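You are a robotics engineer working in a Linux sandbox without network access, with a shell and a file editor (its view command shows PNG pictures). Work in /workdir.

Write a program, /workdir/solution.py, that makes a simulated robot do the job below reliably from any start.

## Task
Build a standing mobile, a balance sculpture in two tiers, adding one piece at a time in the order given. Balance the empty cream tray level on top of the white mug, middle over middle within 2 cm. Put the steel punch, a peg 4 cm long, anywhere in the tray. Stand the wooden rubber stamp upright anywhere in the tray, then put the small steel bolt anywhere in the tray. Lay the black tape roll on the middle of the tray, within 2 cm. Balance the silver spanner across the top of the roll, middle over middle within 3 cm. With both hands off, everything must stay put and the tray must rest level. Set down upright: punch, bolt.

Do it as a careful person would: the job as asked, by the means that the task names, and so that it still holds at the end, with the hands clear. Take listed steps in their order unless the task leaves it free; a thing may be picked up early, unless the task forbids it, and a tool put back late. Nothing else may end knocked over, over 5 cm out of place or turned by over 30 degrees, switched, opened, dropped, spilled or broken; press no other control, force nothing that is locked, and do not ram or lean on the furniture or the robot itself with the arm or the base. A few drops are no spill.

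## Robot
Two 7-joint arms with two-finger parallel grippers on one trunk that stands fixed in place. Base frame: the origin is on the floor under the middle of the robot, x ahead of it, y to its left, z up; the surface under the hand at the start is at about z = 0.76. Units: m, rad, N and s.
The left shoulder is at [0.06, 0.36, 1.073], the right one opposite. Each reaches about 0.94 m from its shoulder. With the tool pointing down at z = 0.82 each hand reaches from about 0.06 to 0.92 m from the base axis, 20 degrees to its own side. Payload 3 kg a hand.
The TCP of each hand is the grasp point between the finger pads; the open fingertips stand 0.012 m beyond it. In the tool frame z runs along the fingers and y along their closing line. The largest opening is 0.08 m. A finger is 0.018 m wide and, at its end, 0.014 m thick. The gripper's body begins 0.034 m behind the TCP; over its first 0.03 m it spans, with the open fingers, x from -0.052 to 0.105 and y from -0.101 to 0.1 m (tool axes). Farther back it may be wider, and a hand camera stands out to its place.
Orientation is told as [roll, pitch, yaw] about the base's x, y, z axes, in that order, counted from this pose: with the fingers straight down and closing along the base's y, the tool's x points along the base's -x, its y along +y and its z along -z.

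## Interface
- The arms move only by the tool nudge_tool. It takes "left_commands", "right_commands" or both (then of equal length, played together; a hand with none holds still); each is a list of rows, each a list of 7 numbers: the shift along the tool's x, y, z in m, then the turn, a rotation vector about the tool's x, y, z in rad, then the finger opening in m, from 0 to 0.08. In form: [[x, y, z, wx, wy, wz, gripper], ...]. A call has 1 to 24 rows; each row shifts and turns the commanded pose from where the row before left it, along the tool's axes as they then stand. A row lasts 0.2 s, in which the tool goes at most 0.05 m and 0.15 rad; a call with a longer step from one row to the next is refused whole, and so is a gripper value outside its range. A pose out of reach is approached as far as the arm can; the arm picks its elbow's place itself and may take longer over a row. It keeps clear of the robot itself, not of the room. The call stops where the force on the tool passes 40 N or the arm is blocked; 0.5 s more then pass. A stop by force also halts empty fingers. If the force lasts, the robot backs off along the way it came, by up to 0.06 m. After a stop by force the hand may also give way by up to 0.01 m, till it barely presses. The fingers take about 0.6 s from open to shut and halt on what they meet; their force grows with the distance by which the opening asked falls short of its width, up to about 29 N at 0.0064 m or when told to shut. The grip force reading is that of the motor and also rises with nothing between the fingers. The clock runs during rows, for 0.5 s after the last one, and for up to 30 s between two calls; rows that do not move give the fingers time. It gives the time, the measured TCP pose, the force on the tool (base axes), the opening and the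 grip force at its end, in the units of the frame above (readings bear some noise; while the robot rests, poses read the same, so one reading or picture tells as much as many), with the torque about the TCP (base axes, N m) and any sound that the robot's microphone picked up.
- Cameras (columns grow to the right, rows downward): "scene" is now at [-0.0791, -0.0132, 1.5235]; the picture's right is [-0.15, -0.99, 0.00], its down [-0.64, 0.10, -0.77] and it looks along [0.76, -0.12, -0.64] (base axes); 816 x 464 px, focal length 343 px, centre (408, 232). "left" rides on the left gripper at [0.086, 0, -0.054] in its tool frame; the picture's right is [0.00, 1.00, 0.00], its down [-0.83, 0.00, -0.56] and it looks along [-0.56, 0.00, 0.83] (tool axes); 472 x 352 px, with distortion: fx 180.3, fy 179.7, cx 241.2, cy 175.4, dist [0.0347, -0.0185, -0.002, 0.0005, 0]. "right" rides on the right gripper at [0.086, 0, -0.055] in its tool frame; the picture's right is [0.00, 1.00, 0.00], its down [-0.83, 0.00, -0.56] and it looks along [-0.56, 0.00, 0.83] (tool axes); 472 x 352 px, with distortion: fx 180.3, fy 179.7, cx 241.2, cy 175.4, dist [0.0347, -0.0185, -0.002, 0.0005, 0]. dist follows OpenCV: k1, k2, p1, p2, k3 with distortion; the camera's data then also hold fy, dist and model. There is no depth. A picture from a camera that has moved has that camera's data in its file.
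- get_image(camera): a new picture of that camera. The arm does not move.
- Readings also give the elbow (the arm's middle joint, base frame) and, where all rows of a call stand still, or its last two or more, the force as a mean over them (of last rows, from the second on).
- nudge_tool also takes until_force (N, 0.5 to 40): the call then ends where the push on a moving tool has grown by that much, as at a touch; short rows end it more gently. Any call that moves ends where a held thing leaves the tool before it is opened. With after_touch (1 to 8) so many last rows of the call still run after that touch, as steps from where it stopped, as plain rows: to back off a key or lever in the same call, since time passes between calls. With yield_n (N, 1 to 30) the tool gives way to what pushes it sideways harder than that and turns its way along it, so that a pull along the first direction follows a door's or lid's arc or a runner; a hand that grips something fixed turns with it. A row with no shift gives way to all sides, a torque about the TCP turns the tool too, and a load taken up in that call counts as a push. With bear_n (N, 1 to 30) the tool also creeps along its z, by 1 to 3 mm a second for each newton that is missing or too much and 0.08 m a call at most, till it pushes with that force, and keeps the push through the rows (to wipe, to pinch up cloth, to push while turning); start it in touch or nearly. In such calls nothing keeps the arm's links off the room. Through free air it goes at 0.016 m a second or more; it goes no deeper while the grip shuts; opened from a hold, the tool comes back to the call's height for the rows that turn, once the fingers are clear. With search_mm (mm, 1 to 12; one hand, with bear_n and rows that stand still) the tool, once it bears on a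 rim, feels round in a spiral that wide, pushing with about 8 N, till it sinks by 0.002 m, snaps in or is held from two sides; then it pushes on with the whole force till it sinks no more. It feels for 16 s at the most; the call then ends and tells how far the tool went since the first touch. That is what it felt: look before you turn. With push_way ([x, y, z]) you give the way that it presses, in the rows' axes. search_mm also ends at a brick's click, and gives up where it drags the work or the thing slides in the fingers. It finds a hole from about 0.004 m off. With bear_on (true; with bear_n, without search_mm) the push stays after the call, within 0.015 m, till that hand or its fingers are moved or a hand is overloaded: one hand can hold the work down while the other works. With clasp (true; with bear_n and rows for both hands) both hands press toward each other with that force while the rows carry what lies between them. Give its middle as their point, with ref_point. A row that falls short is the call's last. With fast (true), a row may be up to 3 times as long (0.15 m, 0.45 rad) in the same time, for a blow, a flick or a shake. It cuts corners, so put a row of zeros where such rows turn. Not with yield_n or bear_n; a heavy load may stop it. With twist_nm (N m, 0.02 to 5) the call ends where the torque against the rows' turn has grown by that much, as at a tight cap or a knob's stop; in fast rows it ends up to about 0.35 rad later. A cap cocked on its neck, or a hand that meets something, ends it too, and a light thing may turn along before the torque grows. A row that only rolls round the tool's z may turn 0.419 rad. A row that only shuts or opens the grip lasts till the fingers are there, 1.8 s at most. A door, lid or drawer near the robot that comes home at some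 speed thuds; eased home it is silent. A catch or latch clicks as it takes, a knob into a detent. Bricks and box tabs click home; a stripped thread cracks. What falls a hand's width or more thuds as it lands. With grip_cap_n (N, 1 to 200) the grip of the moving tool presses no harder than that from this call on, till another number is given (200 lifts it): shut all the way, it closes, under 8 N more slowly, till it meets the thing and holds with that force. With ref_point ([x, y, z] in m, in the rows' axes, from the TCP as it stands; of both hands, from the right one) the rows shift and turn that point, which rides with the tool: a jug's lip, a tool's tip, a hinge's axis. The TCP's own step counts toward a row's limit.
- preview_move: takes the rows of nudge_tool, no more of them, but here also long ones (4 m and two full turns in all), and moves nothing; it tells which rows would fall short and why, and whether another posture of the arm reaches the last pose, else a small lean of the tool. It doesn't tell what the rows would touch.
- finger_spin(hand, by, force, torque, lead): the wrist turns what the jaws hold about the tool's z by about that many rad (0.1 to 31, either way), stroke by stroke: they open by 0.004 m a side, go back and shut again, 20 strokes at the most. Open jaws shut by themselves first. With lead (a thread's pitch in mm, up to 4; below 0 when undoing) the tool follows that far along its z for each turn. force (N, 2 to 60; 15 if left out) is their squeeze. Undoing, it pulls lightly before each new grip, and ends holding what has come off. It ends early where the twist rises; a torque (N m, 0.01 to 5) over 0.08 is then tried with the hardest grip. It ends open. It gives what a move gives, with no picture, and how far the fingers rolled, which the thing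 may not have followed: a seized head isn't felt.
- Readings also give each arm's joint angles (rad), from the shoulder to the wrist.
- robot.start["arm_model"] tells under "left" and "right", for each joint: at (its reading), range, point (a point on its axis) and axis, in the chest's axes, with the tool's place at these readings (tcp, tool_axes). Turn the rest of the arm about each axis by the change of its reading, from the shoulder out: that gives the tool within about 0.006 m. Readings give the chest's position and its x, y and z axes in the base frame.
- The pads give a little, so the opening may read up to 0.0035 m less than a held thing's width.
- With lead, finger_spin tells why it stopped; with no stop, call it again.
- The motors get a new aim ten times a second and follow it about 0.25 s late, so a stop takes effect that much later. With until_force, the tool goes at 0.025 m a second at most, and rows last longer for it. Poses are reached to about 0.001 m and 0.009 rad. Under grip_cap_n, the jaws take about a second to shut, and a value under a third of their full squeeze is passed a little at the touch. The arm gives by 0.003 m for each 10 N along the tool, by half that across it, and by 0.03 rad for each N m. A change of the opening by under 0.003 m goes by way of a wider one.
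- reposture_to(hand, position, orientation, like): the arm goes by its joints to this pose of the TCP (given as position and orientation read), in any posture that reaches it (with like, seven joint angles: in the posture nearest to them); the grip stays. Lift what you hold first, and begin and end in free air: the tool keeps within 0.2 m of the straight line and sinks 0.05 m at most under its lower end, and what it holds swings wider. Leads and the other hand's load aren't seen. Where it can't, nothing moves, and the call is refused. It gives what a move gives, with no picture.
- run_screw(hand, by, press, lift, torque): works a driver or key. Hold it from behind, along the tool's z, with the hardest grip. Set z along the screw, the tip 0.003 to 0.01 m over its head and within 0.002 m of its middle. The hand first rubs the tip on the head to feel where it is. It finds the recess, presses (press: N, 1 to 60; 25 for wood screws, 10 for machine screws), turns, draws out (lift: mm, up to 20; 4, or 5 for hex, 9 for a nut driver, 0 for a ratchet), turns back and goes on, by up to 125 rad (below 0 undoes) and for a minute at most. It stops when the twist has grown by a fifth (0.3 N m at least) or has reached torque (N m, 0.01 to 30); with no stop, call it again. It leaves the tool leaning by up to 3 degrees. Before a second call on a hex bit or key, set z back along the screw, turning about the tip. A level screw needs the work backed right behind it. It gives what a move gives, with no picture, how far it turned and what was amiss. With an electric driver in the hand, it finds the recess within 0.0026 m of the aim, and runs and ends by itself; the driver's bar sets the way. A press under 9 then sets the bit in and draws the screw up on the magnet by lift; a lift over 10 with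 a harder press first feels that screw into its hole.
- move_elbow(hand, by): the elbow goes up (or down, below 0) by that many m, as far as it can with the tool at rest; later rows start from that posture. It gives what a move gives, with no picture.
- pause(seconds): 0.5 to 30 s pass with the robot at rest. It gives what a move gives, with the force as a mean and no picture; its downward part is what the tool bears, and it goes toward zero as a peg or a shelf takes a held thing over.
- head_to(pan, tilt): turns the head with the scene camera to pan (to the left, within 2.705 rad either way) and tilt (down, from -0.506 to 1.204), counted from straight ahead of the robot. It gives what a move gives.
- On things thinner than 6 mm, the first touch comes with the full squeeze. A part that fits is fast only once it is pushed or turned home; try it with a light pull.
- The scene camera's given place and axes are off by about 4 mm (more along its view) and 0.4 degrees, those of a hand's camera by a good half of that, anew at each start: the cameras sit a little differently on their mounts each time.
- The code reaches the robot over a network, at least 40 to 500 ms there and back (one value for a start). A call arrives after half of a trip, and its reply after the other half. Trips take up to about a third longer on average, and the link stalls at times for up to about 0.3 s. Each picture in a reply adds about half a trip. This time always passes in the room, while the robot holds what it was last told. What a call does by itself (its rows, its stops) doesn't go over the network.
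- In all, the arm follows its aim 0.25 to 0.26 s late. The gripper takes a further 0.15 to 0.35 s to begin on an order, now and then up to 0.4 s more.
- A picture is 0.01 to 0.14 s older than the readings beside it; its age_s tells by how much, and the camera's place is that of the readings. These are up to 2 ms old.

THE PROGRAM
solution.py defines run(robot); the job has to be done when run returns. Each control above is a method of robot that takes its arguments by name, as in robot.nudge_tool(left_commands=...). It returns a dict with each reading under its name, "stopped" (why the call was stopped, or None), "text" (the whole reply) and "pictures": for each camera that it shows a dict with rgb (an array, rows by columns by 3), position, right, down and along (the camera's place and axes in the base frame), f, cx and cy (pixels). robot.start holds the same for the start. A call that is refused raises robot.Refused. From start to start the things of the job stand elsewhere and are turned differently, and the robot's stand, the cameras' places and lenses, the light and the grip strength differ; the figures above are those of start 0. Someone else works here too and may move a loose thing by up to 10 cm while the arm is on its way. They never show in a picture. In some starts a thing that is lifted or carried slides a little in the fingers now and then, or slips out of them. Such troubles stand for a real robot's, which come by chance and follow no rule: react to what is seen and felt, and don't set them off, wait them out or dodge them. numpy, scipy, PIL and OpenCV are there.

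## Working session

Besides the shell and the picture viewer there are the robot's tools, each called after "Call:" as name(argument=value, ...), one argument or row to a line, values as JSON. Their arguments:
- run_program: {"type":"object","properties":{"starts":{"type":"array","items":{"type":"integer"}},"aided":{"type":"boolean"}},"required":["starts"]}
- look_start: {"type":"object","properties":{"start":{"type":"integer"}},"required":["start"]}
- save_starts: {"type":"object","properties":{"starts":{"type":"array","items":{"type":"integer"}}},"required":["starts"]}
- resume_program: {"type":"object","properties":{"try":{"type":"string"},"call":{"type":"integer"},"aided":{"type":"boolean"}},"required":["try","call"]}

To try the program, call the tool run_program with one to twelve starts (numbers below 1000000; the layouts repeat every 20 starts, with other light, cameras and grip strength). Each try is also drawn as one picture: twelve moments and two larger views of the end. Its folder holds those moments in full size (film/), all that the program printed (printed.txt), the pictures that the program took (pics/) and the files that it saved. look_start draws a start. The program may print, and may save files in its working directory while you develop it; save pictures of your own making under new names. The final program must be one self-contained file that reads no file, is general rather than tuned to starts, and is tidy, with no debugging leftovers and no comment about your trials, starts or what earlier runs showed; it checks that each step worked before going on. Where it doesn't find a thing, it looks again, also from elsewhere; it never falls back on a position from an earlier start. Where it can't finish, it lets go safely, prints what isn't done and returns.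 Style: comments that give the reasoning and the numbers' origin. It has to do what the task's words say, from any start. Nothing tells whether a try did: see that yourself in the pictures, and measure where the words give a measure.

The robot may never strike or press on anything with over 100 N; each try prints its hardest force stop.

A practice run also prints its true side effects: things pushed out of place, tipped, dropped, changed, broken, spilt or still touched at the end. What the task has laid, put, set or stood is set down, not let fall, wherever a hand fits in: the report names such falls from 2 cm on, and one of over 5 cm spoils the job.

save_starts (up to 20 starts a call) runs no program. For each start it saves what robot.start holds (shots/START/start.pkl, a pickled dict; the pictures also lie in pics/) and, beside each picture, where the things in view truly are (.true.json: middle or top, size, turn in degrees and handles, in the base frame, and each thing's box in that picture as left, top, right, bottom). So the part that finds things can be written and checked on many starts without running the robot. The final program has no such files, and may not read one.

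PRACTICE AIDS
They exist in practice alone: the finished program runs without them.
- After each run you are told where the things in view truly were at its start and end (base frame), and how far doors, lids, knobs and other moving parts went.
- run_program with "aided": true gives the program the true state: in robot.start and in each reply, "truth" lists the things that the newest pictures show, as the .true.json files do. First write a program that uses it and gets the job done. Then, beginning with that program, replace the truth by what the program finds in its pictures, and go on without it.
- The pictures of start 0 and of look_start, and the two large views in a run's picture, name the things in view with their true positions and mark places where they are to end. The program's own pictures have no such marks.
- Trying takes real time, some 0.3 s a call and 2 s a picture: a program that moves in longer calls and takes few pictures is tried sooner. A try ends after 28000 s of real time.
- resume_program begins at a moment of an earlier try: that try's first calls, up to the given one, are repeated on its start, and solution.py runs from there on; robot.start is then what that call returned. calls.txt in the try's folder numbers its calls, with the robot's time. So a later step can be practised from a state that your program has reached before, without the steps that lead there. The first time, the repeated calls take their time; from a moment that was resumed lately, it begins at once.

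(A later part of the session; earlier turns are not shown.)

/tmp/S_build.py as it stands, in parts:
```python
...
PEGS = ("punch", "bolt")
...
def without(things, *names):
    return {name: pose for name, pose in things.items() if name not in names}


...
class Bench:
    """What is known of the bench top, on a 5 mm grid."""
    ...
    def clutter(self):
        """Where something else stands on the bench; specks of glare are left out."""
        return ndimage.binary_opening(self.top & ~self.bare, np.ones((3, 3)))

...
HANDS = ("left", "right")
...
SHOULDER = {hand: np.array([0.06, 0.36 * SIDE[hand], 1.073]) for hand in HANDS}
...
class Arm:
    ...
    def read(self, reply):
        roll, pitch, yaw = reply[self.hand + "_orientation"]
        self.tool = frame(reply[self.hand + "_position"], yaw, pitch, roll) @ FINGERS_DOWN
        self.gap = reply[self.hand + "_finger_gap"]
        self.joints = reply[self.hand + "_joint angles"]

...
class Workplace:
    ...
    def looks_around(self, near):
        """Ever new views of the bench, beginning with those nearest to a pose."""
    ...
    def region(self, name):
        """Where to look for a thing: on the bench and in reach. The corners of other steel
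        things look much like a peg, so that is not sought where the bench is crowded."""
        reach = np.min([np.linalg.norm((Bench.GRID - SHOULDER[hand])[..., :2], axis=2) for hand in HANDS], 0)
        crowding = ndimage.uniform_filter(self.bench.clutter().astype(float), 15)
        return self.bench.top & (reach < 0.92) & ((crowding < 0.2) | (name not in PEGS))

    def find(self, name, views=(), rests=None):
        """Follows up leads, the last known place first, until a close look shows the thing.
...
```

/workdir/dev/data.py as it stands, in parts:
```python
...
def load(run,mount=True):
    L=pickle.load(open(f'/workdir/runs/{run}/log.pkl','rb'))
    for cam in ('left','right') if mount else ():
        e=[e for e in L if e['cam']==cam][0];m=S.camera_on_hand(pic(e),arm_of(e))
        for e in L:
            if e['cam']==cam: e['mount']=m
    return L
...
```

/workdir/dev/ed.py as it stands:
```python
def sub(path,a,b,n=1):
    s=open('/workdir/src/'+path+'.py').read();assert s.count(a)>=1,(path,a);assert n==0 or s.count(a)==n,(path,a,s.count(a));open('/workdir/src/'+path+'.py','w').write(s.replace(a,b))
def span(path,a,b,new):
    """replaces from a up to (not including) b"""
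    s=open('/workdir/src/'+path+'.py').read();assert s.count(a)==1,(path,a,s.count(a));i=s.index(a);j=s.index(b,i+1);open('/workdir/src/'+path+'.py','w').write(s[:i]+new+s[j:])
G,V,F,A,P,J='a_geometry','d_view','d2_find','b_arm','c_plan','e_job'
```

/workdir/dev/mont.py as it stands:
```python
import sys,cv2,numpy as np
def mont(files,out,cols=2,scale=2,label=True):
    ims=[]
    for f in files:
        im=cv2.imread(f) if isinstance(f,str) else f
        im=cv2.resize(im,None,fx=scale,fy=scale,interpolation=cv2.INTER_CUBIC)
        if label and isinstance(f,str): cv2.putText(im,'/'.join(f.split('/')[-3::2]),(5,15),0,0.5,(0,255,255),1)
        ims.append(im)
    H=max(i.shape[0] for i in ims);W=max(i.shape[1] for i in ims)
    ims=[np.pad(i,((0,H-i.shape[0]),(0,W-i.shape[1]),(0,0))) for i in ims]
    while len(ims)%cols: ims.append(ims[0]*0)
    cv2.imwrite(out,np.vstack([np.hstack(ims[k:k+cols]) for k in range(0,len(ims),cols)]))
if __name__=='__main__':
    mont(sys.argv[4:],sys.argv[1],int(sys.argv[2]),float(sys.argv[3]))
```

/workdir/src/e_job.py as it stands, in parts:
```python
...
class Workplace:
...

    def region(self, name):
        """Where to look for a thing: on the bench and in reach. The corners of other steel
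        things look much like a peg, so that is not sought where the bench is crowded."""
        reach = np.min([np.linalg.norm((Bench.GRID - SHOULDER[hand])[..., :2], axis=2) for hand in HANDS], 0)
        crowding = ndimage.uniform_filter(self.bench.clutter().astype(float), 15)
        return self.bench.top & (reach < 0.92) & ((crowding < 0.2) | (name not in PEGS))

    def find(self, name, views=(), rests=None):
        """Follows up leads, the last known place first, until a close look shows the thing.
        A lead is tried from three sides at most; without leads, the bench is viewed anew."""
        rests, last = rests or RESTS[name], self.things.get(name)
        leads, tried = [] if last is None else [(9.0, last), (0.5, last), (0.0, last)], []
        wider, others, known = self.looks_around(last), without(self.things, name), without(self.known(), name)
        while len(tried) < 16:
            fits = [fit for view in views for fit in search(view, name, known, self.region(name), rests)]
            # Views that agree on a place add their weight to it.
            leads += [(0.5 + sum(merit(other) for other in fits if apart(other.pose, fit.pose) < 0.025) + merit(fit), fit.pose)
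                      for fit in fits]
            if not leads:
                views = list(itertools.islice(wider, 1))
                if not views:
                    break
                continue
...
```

```bash
cd /workdir; cat src/d_view.py; cat src/x_aided.py src/y_inject.py; cat dev/lg.sh dev/off.py dev/smoke.py; ls dev; ls runs | tail -30
```

```text
# --------------------------------------------------------------------------------------
# Pictures, and fitting the things' shapes to the edges in them.
# --------------------------------------------------------------------------------------

# A finger as the hand camera sees it, in mm: across the finger, out from the pad's face,
# along the tool. First as three convex pieces, each between two sections (half width,
# inner face, outer face, place); then as the straight edges that always stand out.
FINGER_PIECES = [((9.5, 0.3, 14.7, 10), (9.5, 0.3, 14.7, -7)), ((9.5, 7, 16, -6), (10.5, 17, 27, -22)),
                 ((10.5, 11, 27, -22), (10.5, 11, 27, -36))]
FINGER_LINES = [((9, 0, 9.2), (9, 14, 9.2)), ((9, 14, 9.2), (9, 14, -6)), ((9, 9, 9.2), (9, 9, -6)),
                ((9, 15.3, -6.2), (9, 26.2, -22)), ((9, 8, -6), (-9, 8, -6)), ((-9, 8, -6), (-9, 0, -6))]

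Fit = namedtuple("Fit", "score seen pose")


def camera_pose(picture):
    pose = frame(picture["position"])
    pose[:3, :3] = np.transpose([picture[key] for key in ("right", "down", "along")])
    return pose


class View:
    """One picture with its camera's pose; arm is the arm that carries the camera, if any."""

    def __init__(self, picture, camera, arm=None):
        self.rgb = np.asarray(picture["rgb"], np.float32)
        self.eye, self.axes = camera[:3, 3], camera[:3, :3].T
        self.focal = np.array([picture["f"], picture.get("fy", picture["f"])])
        self.centre = np.array([picture["cx"], picture["cy"]]) - 0.5    # counted to a pixel's middle
        self.lens = np.array(picture.get("dist", np.zeros(5)), float)
        self.size = np.array(self.rgb.shape[1::-1])
        self.open = np.pad(np.ones(self.size[::-1] - 6, np.float32), 3)   # 1 where it shows the room
        self.on_hand = arm is not None
        if arm:
            self.blank_hand(arm)
        self.fields = {0: self.edge_field()}
        self.colours = colours(self)

    def blank_hand(self, arm):
        body = self.project(transform(arm.tool, [(0.009, 0.06, -0.032)]))
        self.open[int(body[0, 1]):] = 0
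        for side, piece in itertools.product((-1, 1), FINGER_PIECES):
            corners = [(x * half, side * (500 * arm.gap + y), z)
                       for half, inner, outer, z in piece for x in (-1, 1) for y in (inner, outer)]
            pixels = self.project(transform(arm.tool, np.divide(corners, 1000)))
            cv2.fillConvexPoly(self.open, cv2.convexHull(pixels.round().astype(np.int32)), 0)

    def project(self, points):
        """Pixels of points; those behind the camera or far out of view come out as -1000."""
        local = (points - self.eye) @ self.axes.T
        depth = np.maximum(local[..., 2], 1e-3)
        x, y = local[..., 0] / depth, local[..., 1] / depth
        k1, k2, p1, p2, k3 = self.lens
        r2 = np.minimum(x * x + y * y, 4.0)
        radial = 1 + r2 * (k1 + r2 * (k2 + r2 * k3))
        pixels = np.stack([x * radial + 2 * p1 * x * y + p2 * (r2 + 2 * x * x),
                           y * radial + p1 * (r2 + 2 * y * y) + 2 * p2 * x * y], -1) * self.focal + self.centre
        pixels[r2 >= 3.6] = -1000
        return pixels

    @staticmethod
    def sample(image, pixels):
        flat = np.asarray(pixels, np.float32).reshape(-1, 2)
        padded = np.pad(flat, ((0, 1024 - len(flat) % 1024), (0, 0))).reshape(-1, 1024, 2)
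        values = cv2.remap(image, padded, None, cv2.INTER_LINEAR)
        return values.reshape(-1, *image.shape[2:])[:len(flat)].reshape(pixels.shape[:-1] + image.shape[2:])

    def edge_field(self):
        """The direction of each edge as a vector of twice its angle, so that it doesn't matter
        which side is lighter. Its length is about 1 on any clear edge, whatever its contrast."""
        levels = cv2.GaussianBlur(np.log(self.rgb + 25), (0, 0), 0.6)
        gx, gy = (cv2.Sobel(levels, cv2.CV_32F, *order) / 8 for order in ((1, 0), (0, 1)))
        xx, xy, yy = (gx * gx).sum(2), (gx * gy).sum(2), (gy * gy).sum(2)
        strength = np.sqrt(xx + yy) + 1e-6
        peak = cv2.dilate(strength, np.ones((3, 3)))
        floor = max(0.03, 3 * np.median(strength))      # what grain alone gives
        scale = self.open / strength / np.hypot(peak, floor)
        return np.dstack([(xx - yy) * scale, 2 * xy * scale]).astype(np.float32)

    def crossings(self, points, directions):
        """What the edge field holds on edges that run through the points in these directions."""
        dx, dy = np.moveaxis(unit(self.project(points + 0.001 * directions) - self.project(points)), -1, 0)
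        return np.stack([dy * dy - dx * dx, -2 * dx * dy], -1).astype(np.float32)

    def field(self, level):
        """The edges, spread over about 2 ** level / 2 pixels."""
        if level not in self.fields:
            self.fields[level] = cv2.GaussianBlur(self.fields[0], (0, 0), 2 ** level / 2)
        return self.fields[level]


def shadow(eye, points):
    """Where points appear on a level plane 1 m under an eye: a picture without lens or
    border, for telling what hides what."""
    return (points[:, :2] - eye[:2]) / np.maximum(eye[2] - points[:, 2:], 0.003)


def contour(eye, part, pose):
    """The loop round a convex part as the eye sees it."""
    points = transform(pose, np.vstack(part))
    return points[cv2.convexHull(shadow(eye, points).astype(np.float32), returnPoints=False)[:, 0]]


def covers(eye, loop, points, margin):
    """Which points appear inside a convex loop, by more than margin (m)."""
    corners, spots = shadow(eye, loop), shadow(eye, points)
    inward = unit(np.roll(corners, -1, 0) - corners) @ np.array([[0, 1], [-1, 0]])
    depth = (spots @ inward.T - np.sum(corners * inward, 1)).min(1)
    return depth * (eye[2] - points[:, 2]) > margin


def along(loop, spacing):
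    """Evenly spaced points on a loop, and its direction at each."""
    sides = np.roll(loop, -1, 0) - loop
    ends = np.cumsum(np.linalg.norm(sides, axis=1))
    count = max(14, int(ends[-1] / spacing))
    marks = (np.arange(count) + 0.5) * ends[-1] / count
    k = np.searchsorted(ends, marks)
    directions = unit(sides[k])
    return loop[k] + sides[k] - directions * (ends[k] - marks)[:, None], directions


def along_walls(eye, tray, points):
    """Which points appear on the tray's walls, whose straight edges would pass for the spanner's."""
    outside = contour(eye, SHAPES["tray"].parts[0], tray)
    floor, rim = (contour(eye, [box(0.105, 0.090, z, 0.008)], tray) for z in (TRAY_FLOOR, TRAY_TOP))
    return covers(eye, outside, points, -0.003) & ~(covers(eye, floor, points, 0.002) & covers(eye, rim, points, 0.002))


def screen(eye, name, pose, things):
    """A test for which points of a thing are hidden: those that appear within another thing and
    are under it or behind it, and those behind the walls of the tray that the thing is in."""
    others = [(other, other_pose, [contour(eye, part, other_pose) for part in SHAPES[other].parts])
              for other, other_pose in without(things, name).items()]
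    window = None
    if name != "tray" and "tray" in things and in_tray(things["tray"], middle(name, pose)):
        window = contour(eye, [SHAPES["tray"].marks[0][1]], things["tray"])

    def hidden(points):
        result, distances = np.zeros(len(points), bool), np.linalg.norm((points - eye)[:, :2], axis=1)
        for other, other_pose, loops in others:
            low, high = extent(other, other_pose)
            behind = distances > np.linalg.norm((other_pose[:3, 3] - eye)[:2])
            beyond = points[:, 2] < (low + 0.002 if other == "tray" else np.where(behind, high, low) - 0.002)
            for loop in loops if beyond.any() else ():
                result |= beyond & covers(eye, loop, points, -0.002)
        if window is not None:
            result |= (points[:, 2] < window[0, 2]) & ~covers(eye, window, points, -0.003)
        if name == "spanner" and "tray" in things:
            result |= along_walls(eye, things["tray"], points) & (np.abs(transform(inverse(pose), points)[:, 0]) < 0.06)
        return result
    return hidden


def edges(view, name, pose, hidden=None):
    """The edges that a thing shows to the camera: points, directions, and whether each is in sight."""
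    shape = SHAPES[name]
    loops = [contour(view.eye, part, pose) for part in shape.parts]
    distances = np.array([np.linalg.norm(loop.mean(0) - view.eye) for loop in loops])
    marks = [(k, transform(pose, loop)) for k, loop in shape.marks]
    marks = [(k, loop) for k, loop in marks if (view.eye - loop[0]) @ pose[:3, 2] > 0]
    spacing = np.ptp(RIMS[name], axis=0).max() / 28
    samples = [along(loop, spacing) for loop in loops + [loop for _, loop in marks]]
    owner = np.repeat(list(range(len(loops))) + [k for k, _ in marks], [len(points) for points, _ in samples])
    points, directions = (np.vstack(column) for column in zip(*samples))
    shown = np.ones(len(points), bool)
    for k, loop in enumerate(loops):
        # The mug's and the spanner's parts run into each other with no edge between them.
        behind = owner != k if name == "spanner" else owner > k if name == "mug" else distances[owner] > distances[k]
        if behind.any():
            shown &= ~(behind & covers(view.eye, loop, points, 0.0003))
    points, directions = points[shown], directions[shown]
    in_sight = view.sample(view.open, view.project(points)) > 0.99
    return points, directions, in_sight & ~hidden(points) if hidden else in_sight


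def moved(pose, motion, hub):
    """A pose after a motion: a shift and a rotation vector about the hub."""
    change = frame(hub + motion[:3])
    change[:3, :3] = Rotation.from_rotvec(motion[3:]).as_matrix()
    return change @ frame(-hub) @ pose


def fit_edges(view, edges_at, pose, freedoms, hub=None, rounds=6):
    """The pose within the freedoms (rows of greatest motions about the hub) whose edges best
    match the picture. Each round tries a grid of motions on edges blurred to suit the grid,
    and leaves the next round a little more than one grid step to search."""
    freedoms = np.array(freedoms, float)
    used, left = np.zeros(len(freedoms)), np.ones(len(freedoms))
    steps = 5 if len(freedoms) < 4 else 3
    for _ in range(rounds):
        points, directions, in_sight = edges_at(pose)
        if in_sight.sum() < 10:
            return Fit(0.0, 0.0, pose)
        points, directions, pivot = points[in_sight], directions[in_sight], pose[:3, 3] if hub is None else hub
        pixels = view.project(points)
        normals = view.crossings(points, directions)
        speeds = freedoms[:, None, :3] + np.cross(freedoms[:, None, 3:], points - pivot)
        slopes = 100 * (view.project(points + 0.01 * speeds) - pixels)
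        spans = left * np.percentile(np.linalg.norm(slopes, axis=2), 75, axis=1)
        # A blur of more than a fourteenth of its size would wipe a small thing out.
        steps = int(np.clip(14 * spans.max() / np.ptp(pixels, axis=0).max(), steps, 3 * steps))
        mesh = max(spans.max() / steps, 0.25)      # of the grid, in pixels
        counts = np.ceil(spans / mesh - 1e-6).clip(1, steps).astype(int)
        grid = left * np.array(list(itertools.product(*[np.linspace(-1, 1, 2 * n + 1) for n in counts])))
        grid = grid[np.abs(used + grid).max(1) < 1.4]
        field = view.field(int(np.clip(np.log2(mesh) + 0.8, 0, 5)))
        values = view.sample(field, pixels + np.tensordot(grid, slopes, 1))
        scores = values.reshape(len(grid), -1) @ normals.ravel() / len(points)
        # The second term keeps a thing where it was along a freedom that the picture doesn't tell.
        best = np.argmax(scores - 0.003 * np.sum((used + grid) ** 2, 1))
        pose, used = moved(pose, grid[best] @ freedoms, pivot), used + grid[best]
        if mesh == 0.25:
            break
        left, steps = left * np.minimum(1.3 / counts, 1), 3
    return Fit(scores[best], in_sight.mean(), pose)


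def sliding(surface, length, width, turn):
    """The freedoms of a thing that slides along the x and y of a surface, and turns on it."""
    x, y, z = surface[:3, :3].T
    return [(*length * x, 0, 0, 0), (*width * y, 0, 0, 0)] + [(0, 0, 0, *turn * z)] * (turn > 0)


def camera_on_hand(picture, arm):
    """A hand camera's pose in the tool frame. Its given place is off by up to 6 mm, so it is
    measured against the fingers in the picture."""
    lines = np.array([[(x, side * (500 * arm.gap + y), z) for x, y, z in line]
                      for side in (-1, 1) for line in FINGER_LINES]) / 1000
    points = np.linspace(lines[:, 0], lines[:, 1], 12)[1:-1]
    directions = np.broadcast_to(unit(lines[:, 1] - lines[:, 0]), points.shape).reshape(-1, 3)
    view = View(picture, camera_pose(picture))
    fit = fit_edges(view, lambda pose: (transform(pose, points.reshape(-1, 3)), directions @ pose[:3, :3].T,
                                        np.ones(len(directions), bool)),
                    arm.tool, np.c_[view.axes * [[0.006], [0.006], [0.012]], np.zeros((3, 3))])
    return inverse(fit.pose if fit.score > 0.4 else arm.tool) @ camera_pose(picture)


class Bench:
    """What is known of the bench top, on a 5 mm grid."""

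    CELL, CORNER, SHAPE = 0.005, np.array([-0.3, -1.3]), (280, 520)
    GRID = np.dstack([np.indices(SHAPE).transpose(1, 2, 0) * CELL + CORNER, np.full(SHAPE, BENCH_Z)])

    def __init__(self):
        self.bare = np.zeros(self.SHAPE, bool)      # seen green, or covered by a thing of the job
        self.top = np.zeros(self.SHAPE, bool)       # within the bench's edges

    def add(self, view):
        red, green, blue = cv2.GaussianBlur(view.rgb, (0, 0), 1.0).transpose(2, 0, 1)
        is_green = ((green > 1.25 * red + 4) & (green > blue)).astype(np.float32)
        self.bare |= view.sample(is_green * view.open, view.project(self.GRID)) > 0.9
        patches, count = ndimage.label(self.bare)
        if count:       # an arm may cut the bench in two in a picture; small patches are something else
            areas = np.bincount(patches[self.bare])
            self.top = self.outline(self.GRID[areas[patches] > 0.2 * areas.max()])

    def outline(self, points, margin=0.0):
        """The cells within the convex hull of the points, widened by the margin."""
        corners = cv2.convexHull(np.round((points[:, 1::-1] - self.CORNER[::-1]) / self.CELL * 8).astype(np.int32))
        mask = cv2.fillConvexPoly(np.zeros(self.SHAPE, np.uint8), corners, 1, shift=3)
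        return cv2.polylines(mask, [corners], True, 1, max(round(2 * margin / self.CELL), 1), shift=3) > 0

    def at(self, values, points):
        """The values of a map under the points."""
        cells = np.round((np.asarray(points)[..., :2] - self.CORNER) / self.CELL).astype(int)
        cells = np.clip(cells, 0, np.array(self.SHAPE) - 1)
        return values[cells[..., 0], cells[..., 1]]

    def clutter(self):
        """Where something else stands on the bench; specks of glare are left out."""
        return ndimage.binary_opening(self.top & ~self.bare, np.ones((3, 3)))

    def covered_by(self, things):
        cells = np.zeros(self.SHAPE, bool)
        for name, pose in things.items():
            cells |= self.outline(transform(pose, RIMS[name]))
        return cells

    def room(self, blocked):
        """A map of the distance to the nearest blocked cell."""
        return cv2.distanceTransform((~blocked).astype(np.uint8), cv2.DIST_L2, 5) * self.CELL

    def relief(self, things, margin):
        """A map of the heights to be cleared, each widened by the margin. The clutter within
        reach is up to 45 mm high. The raised tray gets a wider berth: what slips out of
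        a hand climbing beside it should land where a hand fits in."""
        heights = np.where(self.room(self.clutter()) < 0.01, 0.045, 0.0)
        for name, pose in things.items():
            for part in SHAPES[name].parts:
                points = transform(pose, np.vstack(part))
                cells = self.outline(points, margin * (2.5 if name == "tray" and raised(name, pose) else 1))
                heights[cells] = np.maximum(heights[cells], points[:, 2].max() - BENCH_Z)
        return heights




import pickle, io, contextlib, time, traceback, sys
TRUE_NAMES={'sample tray':'tray','mug':'mug','spare punch':'punch','rubber stamp':'stamp','cover bolt':'bolt','duct tape':'roll','spanner':'spanner'}
def true_poses(truth):
    out={}
    for t in truth or []:
        if 'centre' not in t or t['name'] not in TRUE_NAMES: continue
        n=TRUE_NAMES[t['name']];yaw=np.radians(t['yaw']);c=np.array(t['centre'])
        c[2]-=t['size'][2]/2
        if n=='spanner': c[2]+=0.0005
        if abs(c[2]-0.76)<0.0011: c[2]=0.76
        if n=='mug': c-=0.019*heading(yaw)
        if n=='tray': yaw+=np.pi/2
        if n=='bolt': yaw+=np.pi/6
        out[n]=(frame(c,yaw),t['tilt'])
    return out
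class Tap:
    """Records pictures with truth."""
    def __init__(s,robot):
        s.robot=robot;s.start=robot.start;s.Refused=robot.Refused;s.log=[];s.last=robot.start;s.tag='start';s.n=0;s.job=None;s.truth={};s.hook=None
        for c,p in robot.start['pictures'].items(): s.keep(c,p,robot.start)
    def keep(s,c,p,r):
        s.log.append(dict(cam=c,tag=s.tag,n=s.n,things=dict(s.job.things) if s.job else {},pic={k:(v if k!='rgb' else cv2.imencode('.png',np.asarray(v))[1]) for k,v in p.items()},truth=r.get('truth'),read={k:v for k,v in s.last.items() if k not in('pictures','truth','text')}))
    def __getattr__(s,name):
        f=getattr(s.robot,name)
        def call(**kw):
            if s.hook and name=='nudge_tool':
                r=s.hook(s,f,kw)
            else: r=f(**kw)
            s.n+=1
            if 'time' in r: s.last=r
            if name=='get_image':
                fr=sys._getframe(1);names=[]
                while fr and len(names)<4:
                    if fr.f_code.co_name not in('w','<listcomp>','look','step','work'): names.append(fr.f_code.co_name+(':'+fr.f_locals['name'] if isinstance(fr.f_locals.get('name'),str) and not names else ''))
                    fr=fr.f_back
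                s.tag=' '.join(names[:2])
            for c,p in (r.get('pictures') or {}).items(): s.keep(c,p,r)
            extra=[l for l in r['text'].split('\n') if l.startswith(('heard','stopped')) and 'as much as was asked' not in l]
            if name!='get_image' and extra: print('   [%d] %s'%(s.n,[l[:70] for l in extra]))
            if r.get('truth'): s.truth.update(true_poses(r['truth']));s.raw=r['truth']
            return r
        return call
    def save(s): pickle.dump(s.log,open('log.pkl','wb'))
def traced(cls):
    def err(job,n):
        T=job.robot.truth
        if n not in T or n not in job.things: return ''
        p=job.things[n];t,tilt=T[n];c=transform(p,RIMS[n][:,2].max()/2*UP);tc=t[:3,3]+RIMS[n][:,2].max()/2*UP
        return 'at %s tilt %.0f | err %s true tilt %s'%(np.round(middle(n,p),3),np.degrees(tilt_of(p)),np.round((c-tc)*1000),tilt)
    def wrap_(m):
        f=getattr(cls,m)
        def w(self,*a,**k):
            n=a[0] if isinstance(a[0],str) else a[0].load
            i0=len(self.robot.log)
            if m=='take': print('[%d] take %s %s score %.3f pick %s yaw %.0f pitch %.2f -> %s yaw %.0f pitch %.2f'%(self.robot.n,n,a[1].hand,a[1].score,np.round(a[1].pick[:3,3],3),np.degrees(yaw_of(a[1].pick)),pitch_of(a[1].pick),np.round(a[1].place[:3,3],3),np.degrees(yaw_of(a[1].place)),pitch_of(a[1].place)))
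            if m in('topple','put_down'): print('[%d] %s %s'%(self.robot.n,m,n))
            if m=='let_go': print('   let go, %.1f mm over plan, gap %.4f'%((a[0].tool[2,3]-self.aim[1][2,3])*1000,a[0].gap))
            r=f(self,*a,**k)
            if m in('find','set_down'): print('[%d] %s %s pics %d-%d %s%s'%(self.robot.n,m,n,i0,len(self.robot.log)-1,err(self,n),' unsure %s'%self.unsure if self.unsure and m!='find' else ''))
            return r
        setattr(cls,m,w)
    for m in ('find','take','set_down','topple','put_down','let_go'): wrap_(m)
    g=cls.note
    def note(self,t):
        a=self.arms[self.aim[0]];print('   [%d] pic %d hand at %s'%(self.robot.n,len(self.robot.log)-1,np.round(a.tool[:3,3],3)));g(self,t)
    cls.note=note
def dev_run(robot,hook=None,before=None):
    traced(Job)
    tap,buf=Tap(robot),io.StringIO();tap.hook=hook
    try:
        with contextlib.redirect_stdout(buf):
            job=tap.job=Job(tap)
            try:
                if before: before(job)
                job.work()
            except Exception: print('CRASH',traceback.format_exc())
            job.withdraw();print('LEFT',job.to_do(),'cpu %.0f'%time.process_time())
    finally:
        tap.save();open('log.txt','w').write(buf.getvalue())
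        print('\n'.join(l[:80] for l in buf.getvalue().split('\n') if l.startswith(('Stuck','CRASH','LEFT')))[-300:],'troubles',buf.getvalue().count('Looking'))
run=dev_run


def inject_run(robot,chance=0.5,most=6,names=STEPS,where='any',tip=0.0):
    rng=np.random.default_rng(int(np.asarray(robot.start['pictures']['scene']['rgb']).sum()))
    st=dict(load=None,left=None,count=0,done=set())
    def hook(tap,f,kw):
        hand='left' if 'left_commands' in kw else 'right';arm=tap.job.arms[hand];key=hand+'_commands';rows=kw[key]
        if arm.load is None or rows[0][6]>0: st['load']=None;return f(**kw)
        if st['load'] is None:
            st['load']=arm.load;st['left']=None
            if arm.load in names and arm.load not in st['done'] and st['count']<most and rng.random()<chance:
                st['left']=int(rng.integers(*{'any':(5,60),'early':(5,35),'late':(30,65)}[where]))
        if st['left'] is None or 'until_force' in kw or st['left']>len(rows):
            if st['left'] is not None: st['left']-=len(rows)
            return f(**kw)
        k=max(st['left'],1);st['left']=None;st['count']+=1;st['done'].add(arm.load)
        if rng.random()<tip and arm.load in PIECES[:3] and apart(arm.tool,tap.job.things['mug'])>0.24:
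            a=rng.uniform(0,2*np.pi);w=[0.13*np.cos(a)*0.6,0.13*np.sin(a),0];n=6
            f(**{key:[[0,0,-0.01,0,0,0,0]]*2+[[0,0,0,*w,0]]*n})
            f(**{key:[[0]*6+[arm.gap+0.015]]*2});r=f(**{key:[[0,0,0,*(-np.array(w)).tolist(),0]]*n})
            print('INJECT tipped',arm.load,'at',np.round(r[hand+'_position'],3))
            return dict(r,stopped='the held thing left the tool')
        rows=[list(r) for r in rows[:k+3]]
        for r in rows[k-1:]: r[6]=arm.gap+0.01
        f(**{key:rows});r=f(**{key:[[0]*7]*2})
        print('INJECT',arm.load,'at',np.round(r[hand+'_position'],3))
        return dict(r,stopped='the held thing left the tool')
    dev_run(robot,hook)


def stress_run(robot,names,zone=(0.02,0.13),rounds=4,salt=0):
    """Drops the named pieces at a random distance from the mug, again and again."""
    rng=np.random.default_rng(salt+int(np.asarray(robot.start['pictures']['scene']['rgb']).sum()))
    st={}
    def arm_next():
        st['name']=names[int(rng.integers(len(names)))];st['at']=rng.uniform(*zone)+(0.03 if st['name']=='roll' else 0.05 if st['name']=='tray' else 0)
    arm_next()
    def hook(tap,f,kw):
        hand='left' if 'left_commands' in kw else 'right';job=tap.job;arm=job.arms[hand];key=hand+'_commands';rows=kw[key]
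        if arm.load is None or arm.load!=st['name'] or rows[0][6]>0 or job.aim[1][2,3]<0.86 or apart(arm.tool@arm.held,job.things['mug'])<st['at']-0.01: return f(**kw)
        p=arm.tool.copy()
        for k,r in enumerate(rows):
            d=frame(r[:3]);d[:3,:3]=Rotation.from_rotvec(r[3:6]).as_matrix();p=p@d
            if apart(p@arm.held,job.things['mug'])<st['at']: break
        else: return f(**kw)
        st['name']=None
        f(**{key:rows[:k+1]});f(**{key:[[0]*6+[arm.gap+0.008]]*2});r=f(**{key:[[0]*7]*2})
        print('INJECT',arm.load,'%.3f from the mug'%apart(p@arm.held,job.things['mug']),'z %.3f'%extent(arm.load,p@arm.held)[0]);st['show']=1
        return dict(r,stopped='the held thing left the tool')
    plain=Job.work;note=Job.note
    def noted(job,t):
        note(job,t)
        if st.pop('show',0):
            job.robot.truth.clear();job.robot.get_image(camera='scene');m=job.things['mug'][:3,3]
            print('STATE',' '.join('%s%s/%s'%(n,np.round((p[:3,3]-m)*1000).astype(int),t) for n,(p,t) in job.robot.truth.items() if t>3 or n in names or p[2,3]>0.8 and n=='tray'))
    def work(job):
        for k in range(rounds):
            plain(job)
            print('ROUND',k,'left',job.to_do())
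            if job.to_do() or k==rounds-1: return
            arm_next();job.checked=job.taken_down=False;job.stuck.clear();job.mishaps.clear();name=st['name'];st['name']=None
            for n in STEPS[STEPS.index(name):][::-1]:
                for _ in range(5):
                    try:
                        for a in job.arms.values():
                            if a.load: job.put_down(a)
                        for u in [u for u in STEPS if u in job.unsure]: job.find(u)
                        if raised(n,job.things[n]): job.move_aside(n)
                        break
                    except Trouble as t: print('Looking again (reset):',t);job.note(t)
            st['name']=name
    Job.work=work;Job.note=noted
    dev_run(robot,hook)
#!/bin/bash
# lg.sh RUN...: the short log
for r in "$@"; do echo "== $r"; grep -v "^\[[0-9]\{1,2\}\] find .* tt 0$" /workdir/runs/$r/log.txt | grep -v "let go\|^   \[[0-9]*\] \['stopped in row [0-9]* ([a-z]* hand): the held" | sed -e 's/  */ /g; s/\[ /[/g; s/ \]/]/g; s/ pitch -\?0.00//g; s/score //; s/ true tilt/ tt/; s/Looking again: /! /; s/-0\. /0 /g; s/\. / /g; s/\.\]/]/' | cut -c1-${W:-150}; done
from data import *
np.set_printoptions(precision=3,suppress=True,linewidth=150)
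class Stop(Exception): pass
def job_at(run,idx):
    """A job without a robot, knowing what it knew at that picture."""
    L=load(run)
    class R: pass
    r=R();r.start=dict(L[0]['read'],pictures={e['cam']:pic(e) for e in L[:3]})
    r.get_image=lambda camera: r.start;job=S.Job(r)
    for e in L[3:idx+1]:
        if e['cam']!='scene' or True: job.bench.add(view(e))
    for a in job.arms.values(): a.read(L[idx]['read'])
    job.things=dict(L[idx]['things']);job.L=L
    def transfer(name,move,goals): print('transfer',name,move.hand,round(move.score,3),move.pick[:3,3],np.degrees(S.yaw_of(move.pick)).round(),round(S.pitch_of(move.pick),2),'->',move.place[:3,3],np.degrees(S.yaw_of(move.place)).round(),round(S.pitch_of(move.place),2))
    job.transfer=transfer
    return job
from off import *
import time
for run,idx in (('018_start45',30),('018_start47',25)):
    t=time.time();job=job_at(run,idx);print(run,list(job.things),job.L[idx]['tag'])
    for k in (idx,idx-1,idx-2):
        v=view(job.L[k])
        for n in job.things:
            f=S.fit_thing(v,n,job.things[n],job.things,0.008)
            if f.seen>0.3: print(k,n,'%.2f %.2f'%f[:2],S.plausible(v,n,f,job.things),end='; ')
    print(time.time()-t)
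base.py
c0.txt
c1.txt
calib.py
calib0.json
calib1.json
cm.py
cv.py
data.py
det.py
det0.pkl
det1.pkl
deta.py
dims.py
ed.py
fake.py
gl.py
held.py
held0.pkl
held1.pkl
helda.py
lay.py
lg.sh
ln.py
lo.py
lo2.py
lo3.py
logm.py
lv.py
mg.py
mont.py
off.py
ov.py
pb.py
pb2.py
pd.py
pd2.py
pg.py
pick.py
q1.py
q2.py
q3.py
q4.py
q5.py
q6.py
r_fool.py
smoke.py
st.py
t.py
t1.py
t2.py
t3.py
trk.py
trk0.pkl
trk1.pkl
trka.py
018_start40
018_start45
018_start46
018_start47
018_start50
019_start100
019_start101
019_start102
019_start103
019_start104
019_start105
019_start106
019_start107
019_start108
019_start109
020_start4
021_start110
021_start111
021_start112
021_start113
021_start114
021_start115
021_start116
021_start117
021_start118
021_start119
022_start40
022_start45
022_start46
022_start47
```

```bash
cd /workdir; cat dev/data.py; python - <<'E'
import json,glob,numpy as np,collections
J={'sample tray','mug','spare punch','rubber stamp','cover bolt','duct tape','spanner'}
for s in range(20):
    T={}
    for f in glob.glob(f'shots/{s}/**/*.true.json',recursive=True):
        d=json.load(open(f))
        d=d if isinstance(d,list) else d.get('things',d)
        for t in d: T[t['name']]=t
    job=np.array([t['centre'][:2] for n,t in T.items() if n in J and 'centre' in t])
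    out=[]
    for n,t in T.items():
        if n in J or 'centre' not in t: continue
        top=t['centre'][2]+t['size'][2]/2-0.76
        if top>0.05:
            c=np.array(t['centre'][:2]);r=min(np.hypot(c[0]-0.06,c[1]-y) for y in(-.36,.36))
            out.append('%s h%.2f d%.2f r%.2f'%(n[:10],top,np.linalg.norm(job-c,axis=1).min(),r))
    print(s,'; '.join(out))
E
```

```text
import sys,pickle,cv2,glob,os,numpy as np
sys.path.insert(0,'/workdir/dev')
from mont import mont
import types
def build(parts=('a_geometry','d_view','d2_find','b_arm','c_plan','e_job','x_aided')):
    m=types.ModuleType('S');src=''.join(open(f'/workdir/src/{p}.py').read() for p in parts)
    open('/tmp/S_build.py','w').write(src);exec(compile(src,'/tmp/S_build.py','exec'),m.__dict__);return m
S=build()
RUNS=sorted(os.path.basename(os.path.dirname(p)) for p in glob.glob('/workdir/runs/*/log.pkl'))
def pic(e): return dict(e['pic'],rgb=img(e))
def load(run,mount=True):
    L=pickle.load(open(f'/workdir/runs/{run}/log.pkl','rb'))
    for cam in ('left','right') if mount else ():
        e=[e for e in L if e['cam']==cam][0];m=S.camera_on_hand(pic(e),arm_of(e))
        for e in L:
            if e['cam']==cam: e['mount']=m
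    return L
def img(e): return cv2.imdecode(e['pic']['rgb'],1)
class A: pass
def arm_of(e):
    if e['cam']=='scene': return None
    a=A();h=e['cam'];r=e['read'];ro,pi,ya=r[h+'_orientation']
    a.tool=S.frame(r[h+'_position'],ya,pi,ro)@S.FINGERS_DOWN;a.gap=r[h+'_finger_gap'];a.hand=h;a.camera=e.get('mount');return a
def view(e):
    p=dict(e['pic']);p['rgb']=img(e);a=arm_of(e);return S.View(p,a.tool@a.camera if a else S.camera_pose(p),a)
def truth(e): return S.true_poses(e['truth'])
def crop(v,pts,size=300,margin=8,over=None,gain=1.0):
    px=v.project(pts);px=px[px[:,0]>-900];lo=px.min(0)-margin;hi=px.max(0)+margin;c=(lo+hi)/2;h=(hi-lo).max()/2;k=size/(2*h)
    M=np.array([[k,0,size/2-k*c[0]],[0,k,size/2-k*c[1]]])
    im=cv2.warpAffine(np.clip(v.rgb[:,:,::-1]*gain,0,255).astype(np.uint8),M,(size,size),flags=cv2.INTER_CUBIC)
    for col,q in (over or []):
        for x,y in q@M[:,:2].T+M[:,2]: cv2.circle(im,(int(round(x*4)),int(round(y*4))),4,col,-1,cv2.LINE_AA,2)
    return im
0 
1 
2 
3 
4 
5 
6 
7 
8 
9 
10 
11 
12 
13 
14 
15 
16 
17 
18 
19 
```

```bash
cd /workdir; ls shots | head -30; ls shots/0 shots/0/* | head -30; python - <<'E'
import json,glob
f=glob.glob('/workdir/shots/**/*scene.true.json',recursive=True);print(len(f),f[:3]);print(open(f[0]).read()[:900])
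E
```

```text
0
1
10
11
12
13
14
15
16
17
18
19
2
3
4
5
6
7
8
9
shots/0/start.pkl

shots/0:
pics
start.pkl

shots/0/pics:
000_left.json
000_left.png
000_left.true.json
000_right.json
000_right.png
000_right.true.json
000_scene.json
000_scene.png
000_scene.true.json
20 ['/workdir/shots/3/pics/000_scene.true.json', '/workdir/shots/8/pics/000_scene.true.json', '/workdir/shots/5/pics/000_scene.true.json']
{"time_s": 0.0, "things": [{"name": "sample tray", "centre": [0.536, -0.456, 0.772], "size": [0.19, 0.22, 0.025], "yaw": 90.0, "tilt": 0, "foot_top_z": [0.76, 0.785], "box": [419, 222, 493, 279]}, {"name": "mug", "centre": [0.478, -0.153, 0.807], "size": [0.116, 0.078, 0.095], "yaw": -130.0, "tilt": 0, "foot_top_z": [0.76, 0.855], "handles": [[0.444, -0.194, 0.815]], "box": [357, 258, 395, 296]}, {"name": "spare punch", "centre": [0.467, 0.028, 0.78], "size": [0.022, 0.016, 0.04], "yaw": 96.0, "tilt": 0, "foot_top_z": [0.76, 0.8], "box": [316, 301, 325, 313]}, {"name": "sample tray", "top": [0.536, -0.456, 0.764], "size": [0.182, 0.212], "yaw": 90.0}, {"name": "rubber stamp", "centre": [0.621, 0.119, 0.795], "size": [0.052, 0.026, 0.07], "yaw": 159.0, "tilt": 0, "foot_top_z": [0.76, 0.83], "box": [276, 265, 291, 287]}, {"name": "cover bolt", "centre": [0.451, 0.181, 0.773], "size": [0.01
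```

```bash
cd /workdir; python - <<'E'
import json,glob
for s in (0,7):
    d=json.load(open(f'shots/{s}/pics/000_scene.true.json'));print([ (t['name'],t.get('centre')) for t in d['things']])
E
tail -25 runs/022_start47/printed.txt | cut -c1-250; ls runs/022_start47
```

```text
[('sample tray', [0.605, -0.278, 0.772]), ('mug', [0.655, 0.006, 0.807]), ('spare punch', [0.61, 0.329, 0.78]), ('sample tray', None), ('rubber stamp', [0.635, 0.277, 0.795]), ('cover bolt', [0.553, -0.096, 0.773]), ('duct tape', [0.833, 0.154, 0.784]), ('spanner', [0.503, 0.381, 0.764])]
[('sample tray', [0.529, -0.411, 0.772]), ('mug', [0.66, -0.178, 0.807]), ('spare punch', [0.607, 0.171, 0.78]), ('sample tray', None), ('rubber stamp', [0.672, 0.256, 0.795]), ('cover bolt', [0.576, -0.023, 0.773]), ('duct tape', [0.887, 0.23, 0.786]), ('spanner', [0.511, 0.421, 0.764]), ('mouse shell', [0.84, -0.311, 0.774])]
Stuck: the spanner can't be moved from where it is.
Stuck: the punch can't be found.
LEFT ['tray', 'punch', 'stamp', 'bolt', 'roll', 'spanner'] cpu 3024 troubles 14
calls.txt
film
film.png
log.pkl
log.txt
pics
printed.txt
solution.py
```

View /workdir/shots/7/pics/000_scene.png

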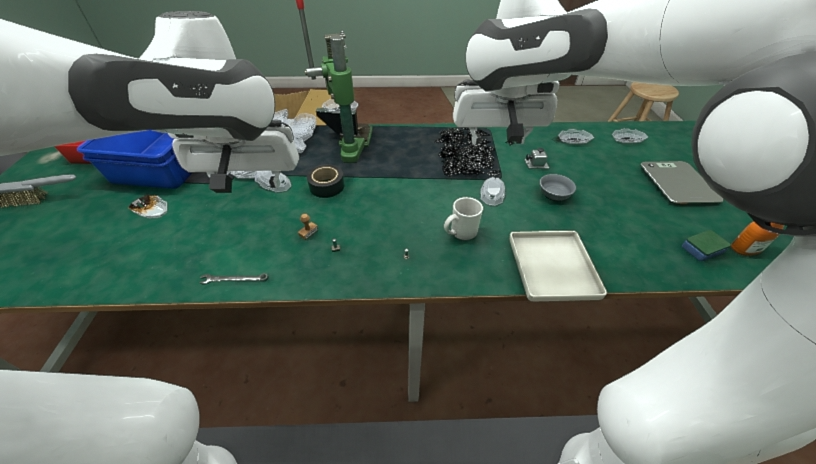

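```bash
cd /workdir; python - <<'E'
import json,glob,numpy as np
J=['mug','sample tray','spare punch','rubber stamp','cover bolt','duct tape','spanner']
for s in range(20):
    T={}
    for f in glob.glob(f'shots/{s}/pics/*.true.json'):
        for t in json.load(open(f))['things']:
            if 'centre' in t: T[t['name']]=t
    P=np.array([T[n]['centre'][:2] for n in J if n in T])
    print(s,len(P),'max from mug %.2f'%np.linalg.norm(P-P[0],axis=1).max(),'x',P[:,0].min(),P[:,0].max(),'y',P[:,1].min(),P[:,1].max(),'r0 %.2f'%np.linalg.norm(P,axis=1).max(), [ (n,t['centre'],t['size'][2]) for n,t in T.items() if n not in J])
E
```

```text
0 7 max from mug 0.40 x 0.503 0.833 y -0.278 0.381 r0 0.85 []
1 7 max from mug 0.56 x 0.573 0.787 y -0.336 0.458 r0 0.81 []
2 7 max from mug 0.46 x 0.515 0.833 y -0.407 0.441 r0 0.86 [('mouse shell', [0.84, -0.361, 0.774], 0.028), ('button insert', [0.959, -0.259, 0.775], 0.004)]
3 7 max from mug 0.37 x 0.451 0.76 y -0.456 0.181 r0 0.77 [('mouse shell', [0.79, -0.361, 0.774], 0.028)]
4 7 max from mug 0.48 x 0.408 0.741 y -0.358 0.488 r0 0.77 [('mouse shell', [0.79, -0.311, 0.774], 0.028)]
5 7 max from mug 0.41 x 0.462 0.713 y -0.386 0.382 r0 0.73 []
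6 7 max from mug 0.43 x 0.457 0.725 y -0.313 0.352 r0 0.74 [('mouse shell', [0.84, -0.311, 0.774], 0.028), ('button insert', [0.946, -0.253, 0.798], 0.004)]
7 7 max from mug 0.62 x 0.511 0.887 y -0.411 0.421 r0 0.92 [('mouse shell', [0.84, -0.311, 0.774], 0.028)]
8 7 max from mug 0.75 x 0.546 0.78 y -0.466 0.441 r0 0.79 [('mouse shell', [0.909, 0.308, 0.782], 0.028)]
9 7 max from mug 0.42 x 0.479 0.859 y -0.465 0.314 r0 0.87 []
10 7 max from mug 0.36 x 0.513 0.808 y -0.38 0.2 r0 0.81 [('mouse shell', [0.959, 0.308, 0.782], 0.028)]
11 7 max from mug 0.48 x 0.447 0.795 y -0.3 0.372 r0 0.80 [('mouse shell', [0.84, -0.361, 0.774], 0.028)]
12 7 max from mug 0.51 x 0.503 0.868 y -0.354 0.403 r0 0.88 [('mouse shell', [0.89, -0.361, 0.774], 0.028)]
13 7 max from mug 0.49 x 0.532 0.841 y -0.467 0.395 r0 0.84 [('mouse shell', [0.909, 0.358, 0.782], 0.028)]
14 7 max from mug 0.61 x 0.494 0.717 y -0.473 0.382 r0 0.72 []
15 7 max from mug 0.49 x 0.479 0.828 y -0.456 0.345 r0 0.83 [('mouse shell', [0.909, 0.358, 0.782], 0.028), ('button insert', [0.946, -0.303, 0.798], 0.004)]
16 7 max from mug 0.52 x 0.046 0.742 y -0.807 -0.153 r0 0.93 [('counting dish', [0.191, -1.054, 0.781], 0.041), ('mouse shell', [0.339, -0.92, 0.774], 0.028)]
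17 7 max from mug 0.35 x 0.407 0.742 y -0.363 0.261 r0 0.75 [('mouse shell', [0.982, 0.318, 0.783], 0.028)]
18 7 max from mug 0.45 x 0.477 0.805 y -0.319 0.19 r0 0.83 []
19 7 max from mug 0.58 x 0.475 0.877 y -0.428 0.485 r0 0.88 [('mouse shell', [0.968, 0.439, 0.793], 0.028)]
```

```bash
cd /workdir/dev; cp -r ../src /tmp/src_backup_7; python - <<'E'
from ed import *
span(J,'    def region(self, name):','    def find(self','''    def region(self, name, near):
        """Where to look for a thing: on the bench, in reach, and no farther from where it was than
        a push or a bounce takes it, since tall things stand round the work area. The corners of
        other steel things look much like a peg, so that is not sought where the bench is crowded."""
        reach = np.min([np.linalg.norm((Bench.GRID - SHOULDER[hand])[..., :2], axis=2) for hand in HANDS], 0)
        strayed = 0 if near is None else np.linalg.norm((Bench.GRID - near[:3, 3])[..., :2], axis=2)
        crowding = ndimage.uniform_filter(self.bench.clutter().astype(float), 15)
        return self.bench.top & (reach < 0.92) & (strayed < 0.33) & ((crowding < 0.2) | (name not in PEGS))

''')
sub(J,'''        wider, others, known = self.looks_around(last), without(self.things, name), without(self.known(), name)
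''','''        near = self.things.get("mug") if last is None and self.begun else last      # it fell off the tray
        wider, others, known = self.looks_around(near), without(self.things, name), without(self.known(), name)
''')
sub(J,'self.region(name), rests)','self.region(name, near), rests)')
E
grep -n "calls\|^[0-9]* " ../runs/019_start100/calls.txt | head -5; W=170 ./lg.sh 019_start100; cat ../runs/019_start100/calls.txt | sed -n 1,12p | cut -c1-200
```

```text
1:1 0.2 s get_image
2:2 4.2 s nudge_tool
3:3 8.4 s nudge_tool
4:4 8.5 s get_image
5:5 13.7 s nudge_tool
== 019_start100
[15] find tray pics 9-9 
[17] find mug pics 10-10 
[21] find roll pics 11-11 
[23] find stamp pics 12-12 
[25] find spanner pics 13-13 
[27] find punch pics 14-14 
[29] find bolt pics 15-15 
[29] take bolt right 0.025 pick [0.553 -0.096 0.781] yaw 30 -> [0.57 -0.49 0.781] yaw 15
[50] set_down bolt pics 21-21 
[52] take tray right 0.028 pick [0.604 -0.371 0.779] yaw -0 -> [0.6 -0.091 0.874] yaw -30
[74] set_down tray pics 29-29 
[74] take punch left 0.017 pick [0.61 0.329 0.788] yaw -60 pitch -0.55 -> [0.63 0.41 0.788] yaw -60 pitch -0.55
[98] set_down punch pics 35-35 
[98] take punch left 0.024 pick [0.628 0.41 0.788] yaw -45 -> [0.579 0.028 0.887] yaw -30
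[122] set_down punch pics 42-42 
[122] take stamp left 0.028 pick [0.635 0.277 0.815] yaw -56 -> [0.57 0.2 0.815] yaw -60
[141] set_down stamp pics 48-48 
[141] take stamp right 0.029 pick [0.57 0.201 0.815] yaw -45 -> [0.719 -0.053 0.914] yaw 60
[166] set_down stamp pics 55-55 
[166] take bolt right 0.024 pick [0.57 -0.489 0.781] yaw 60 -> [0.625 0.067 0.88] yaw 60
[187] set_down bolt pics 62-62 
[187] take roll left 0.022 pick [0.792 0.178 0.794] yaw 60 -> [0.661 0.034 0.893] yaw -15
[211] set_down roll pics 69-69 
[211] take spanner left 0.015 pick [0.504 0.381 0.773] yaw -91 -> [0.649 -0.012 0.917] yaw -120
[235] set_down spanner pics 76-76 
LEFT [] cpu 96
1 0.2 s get_image
2 4.2 s nudge_tool
3 8.4 s nudge_tool
4 8.5 s get_image
5 13.7 s nudge_tool
6 13.8 s get_image
7 17.0 s nudge_tool
8 17.1 s get_image
9 20.5 s nudge_tool
10 25.3 s nudge_tool
11 25.4 s get_image
12 28.6 s nudge_tool
```

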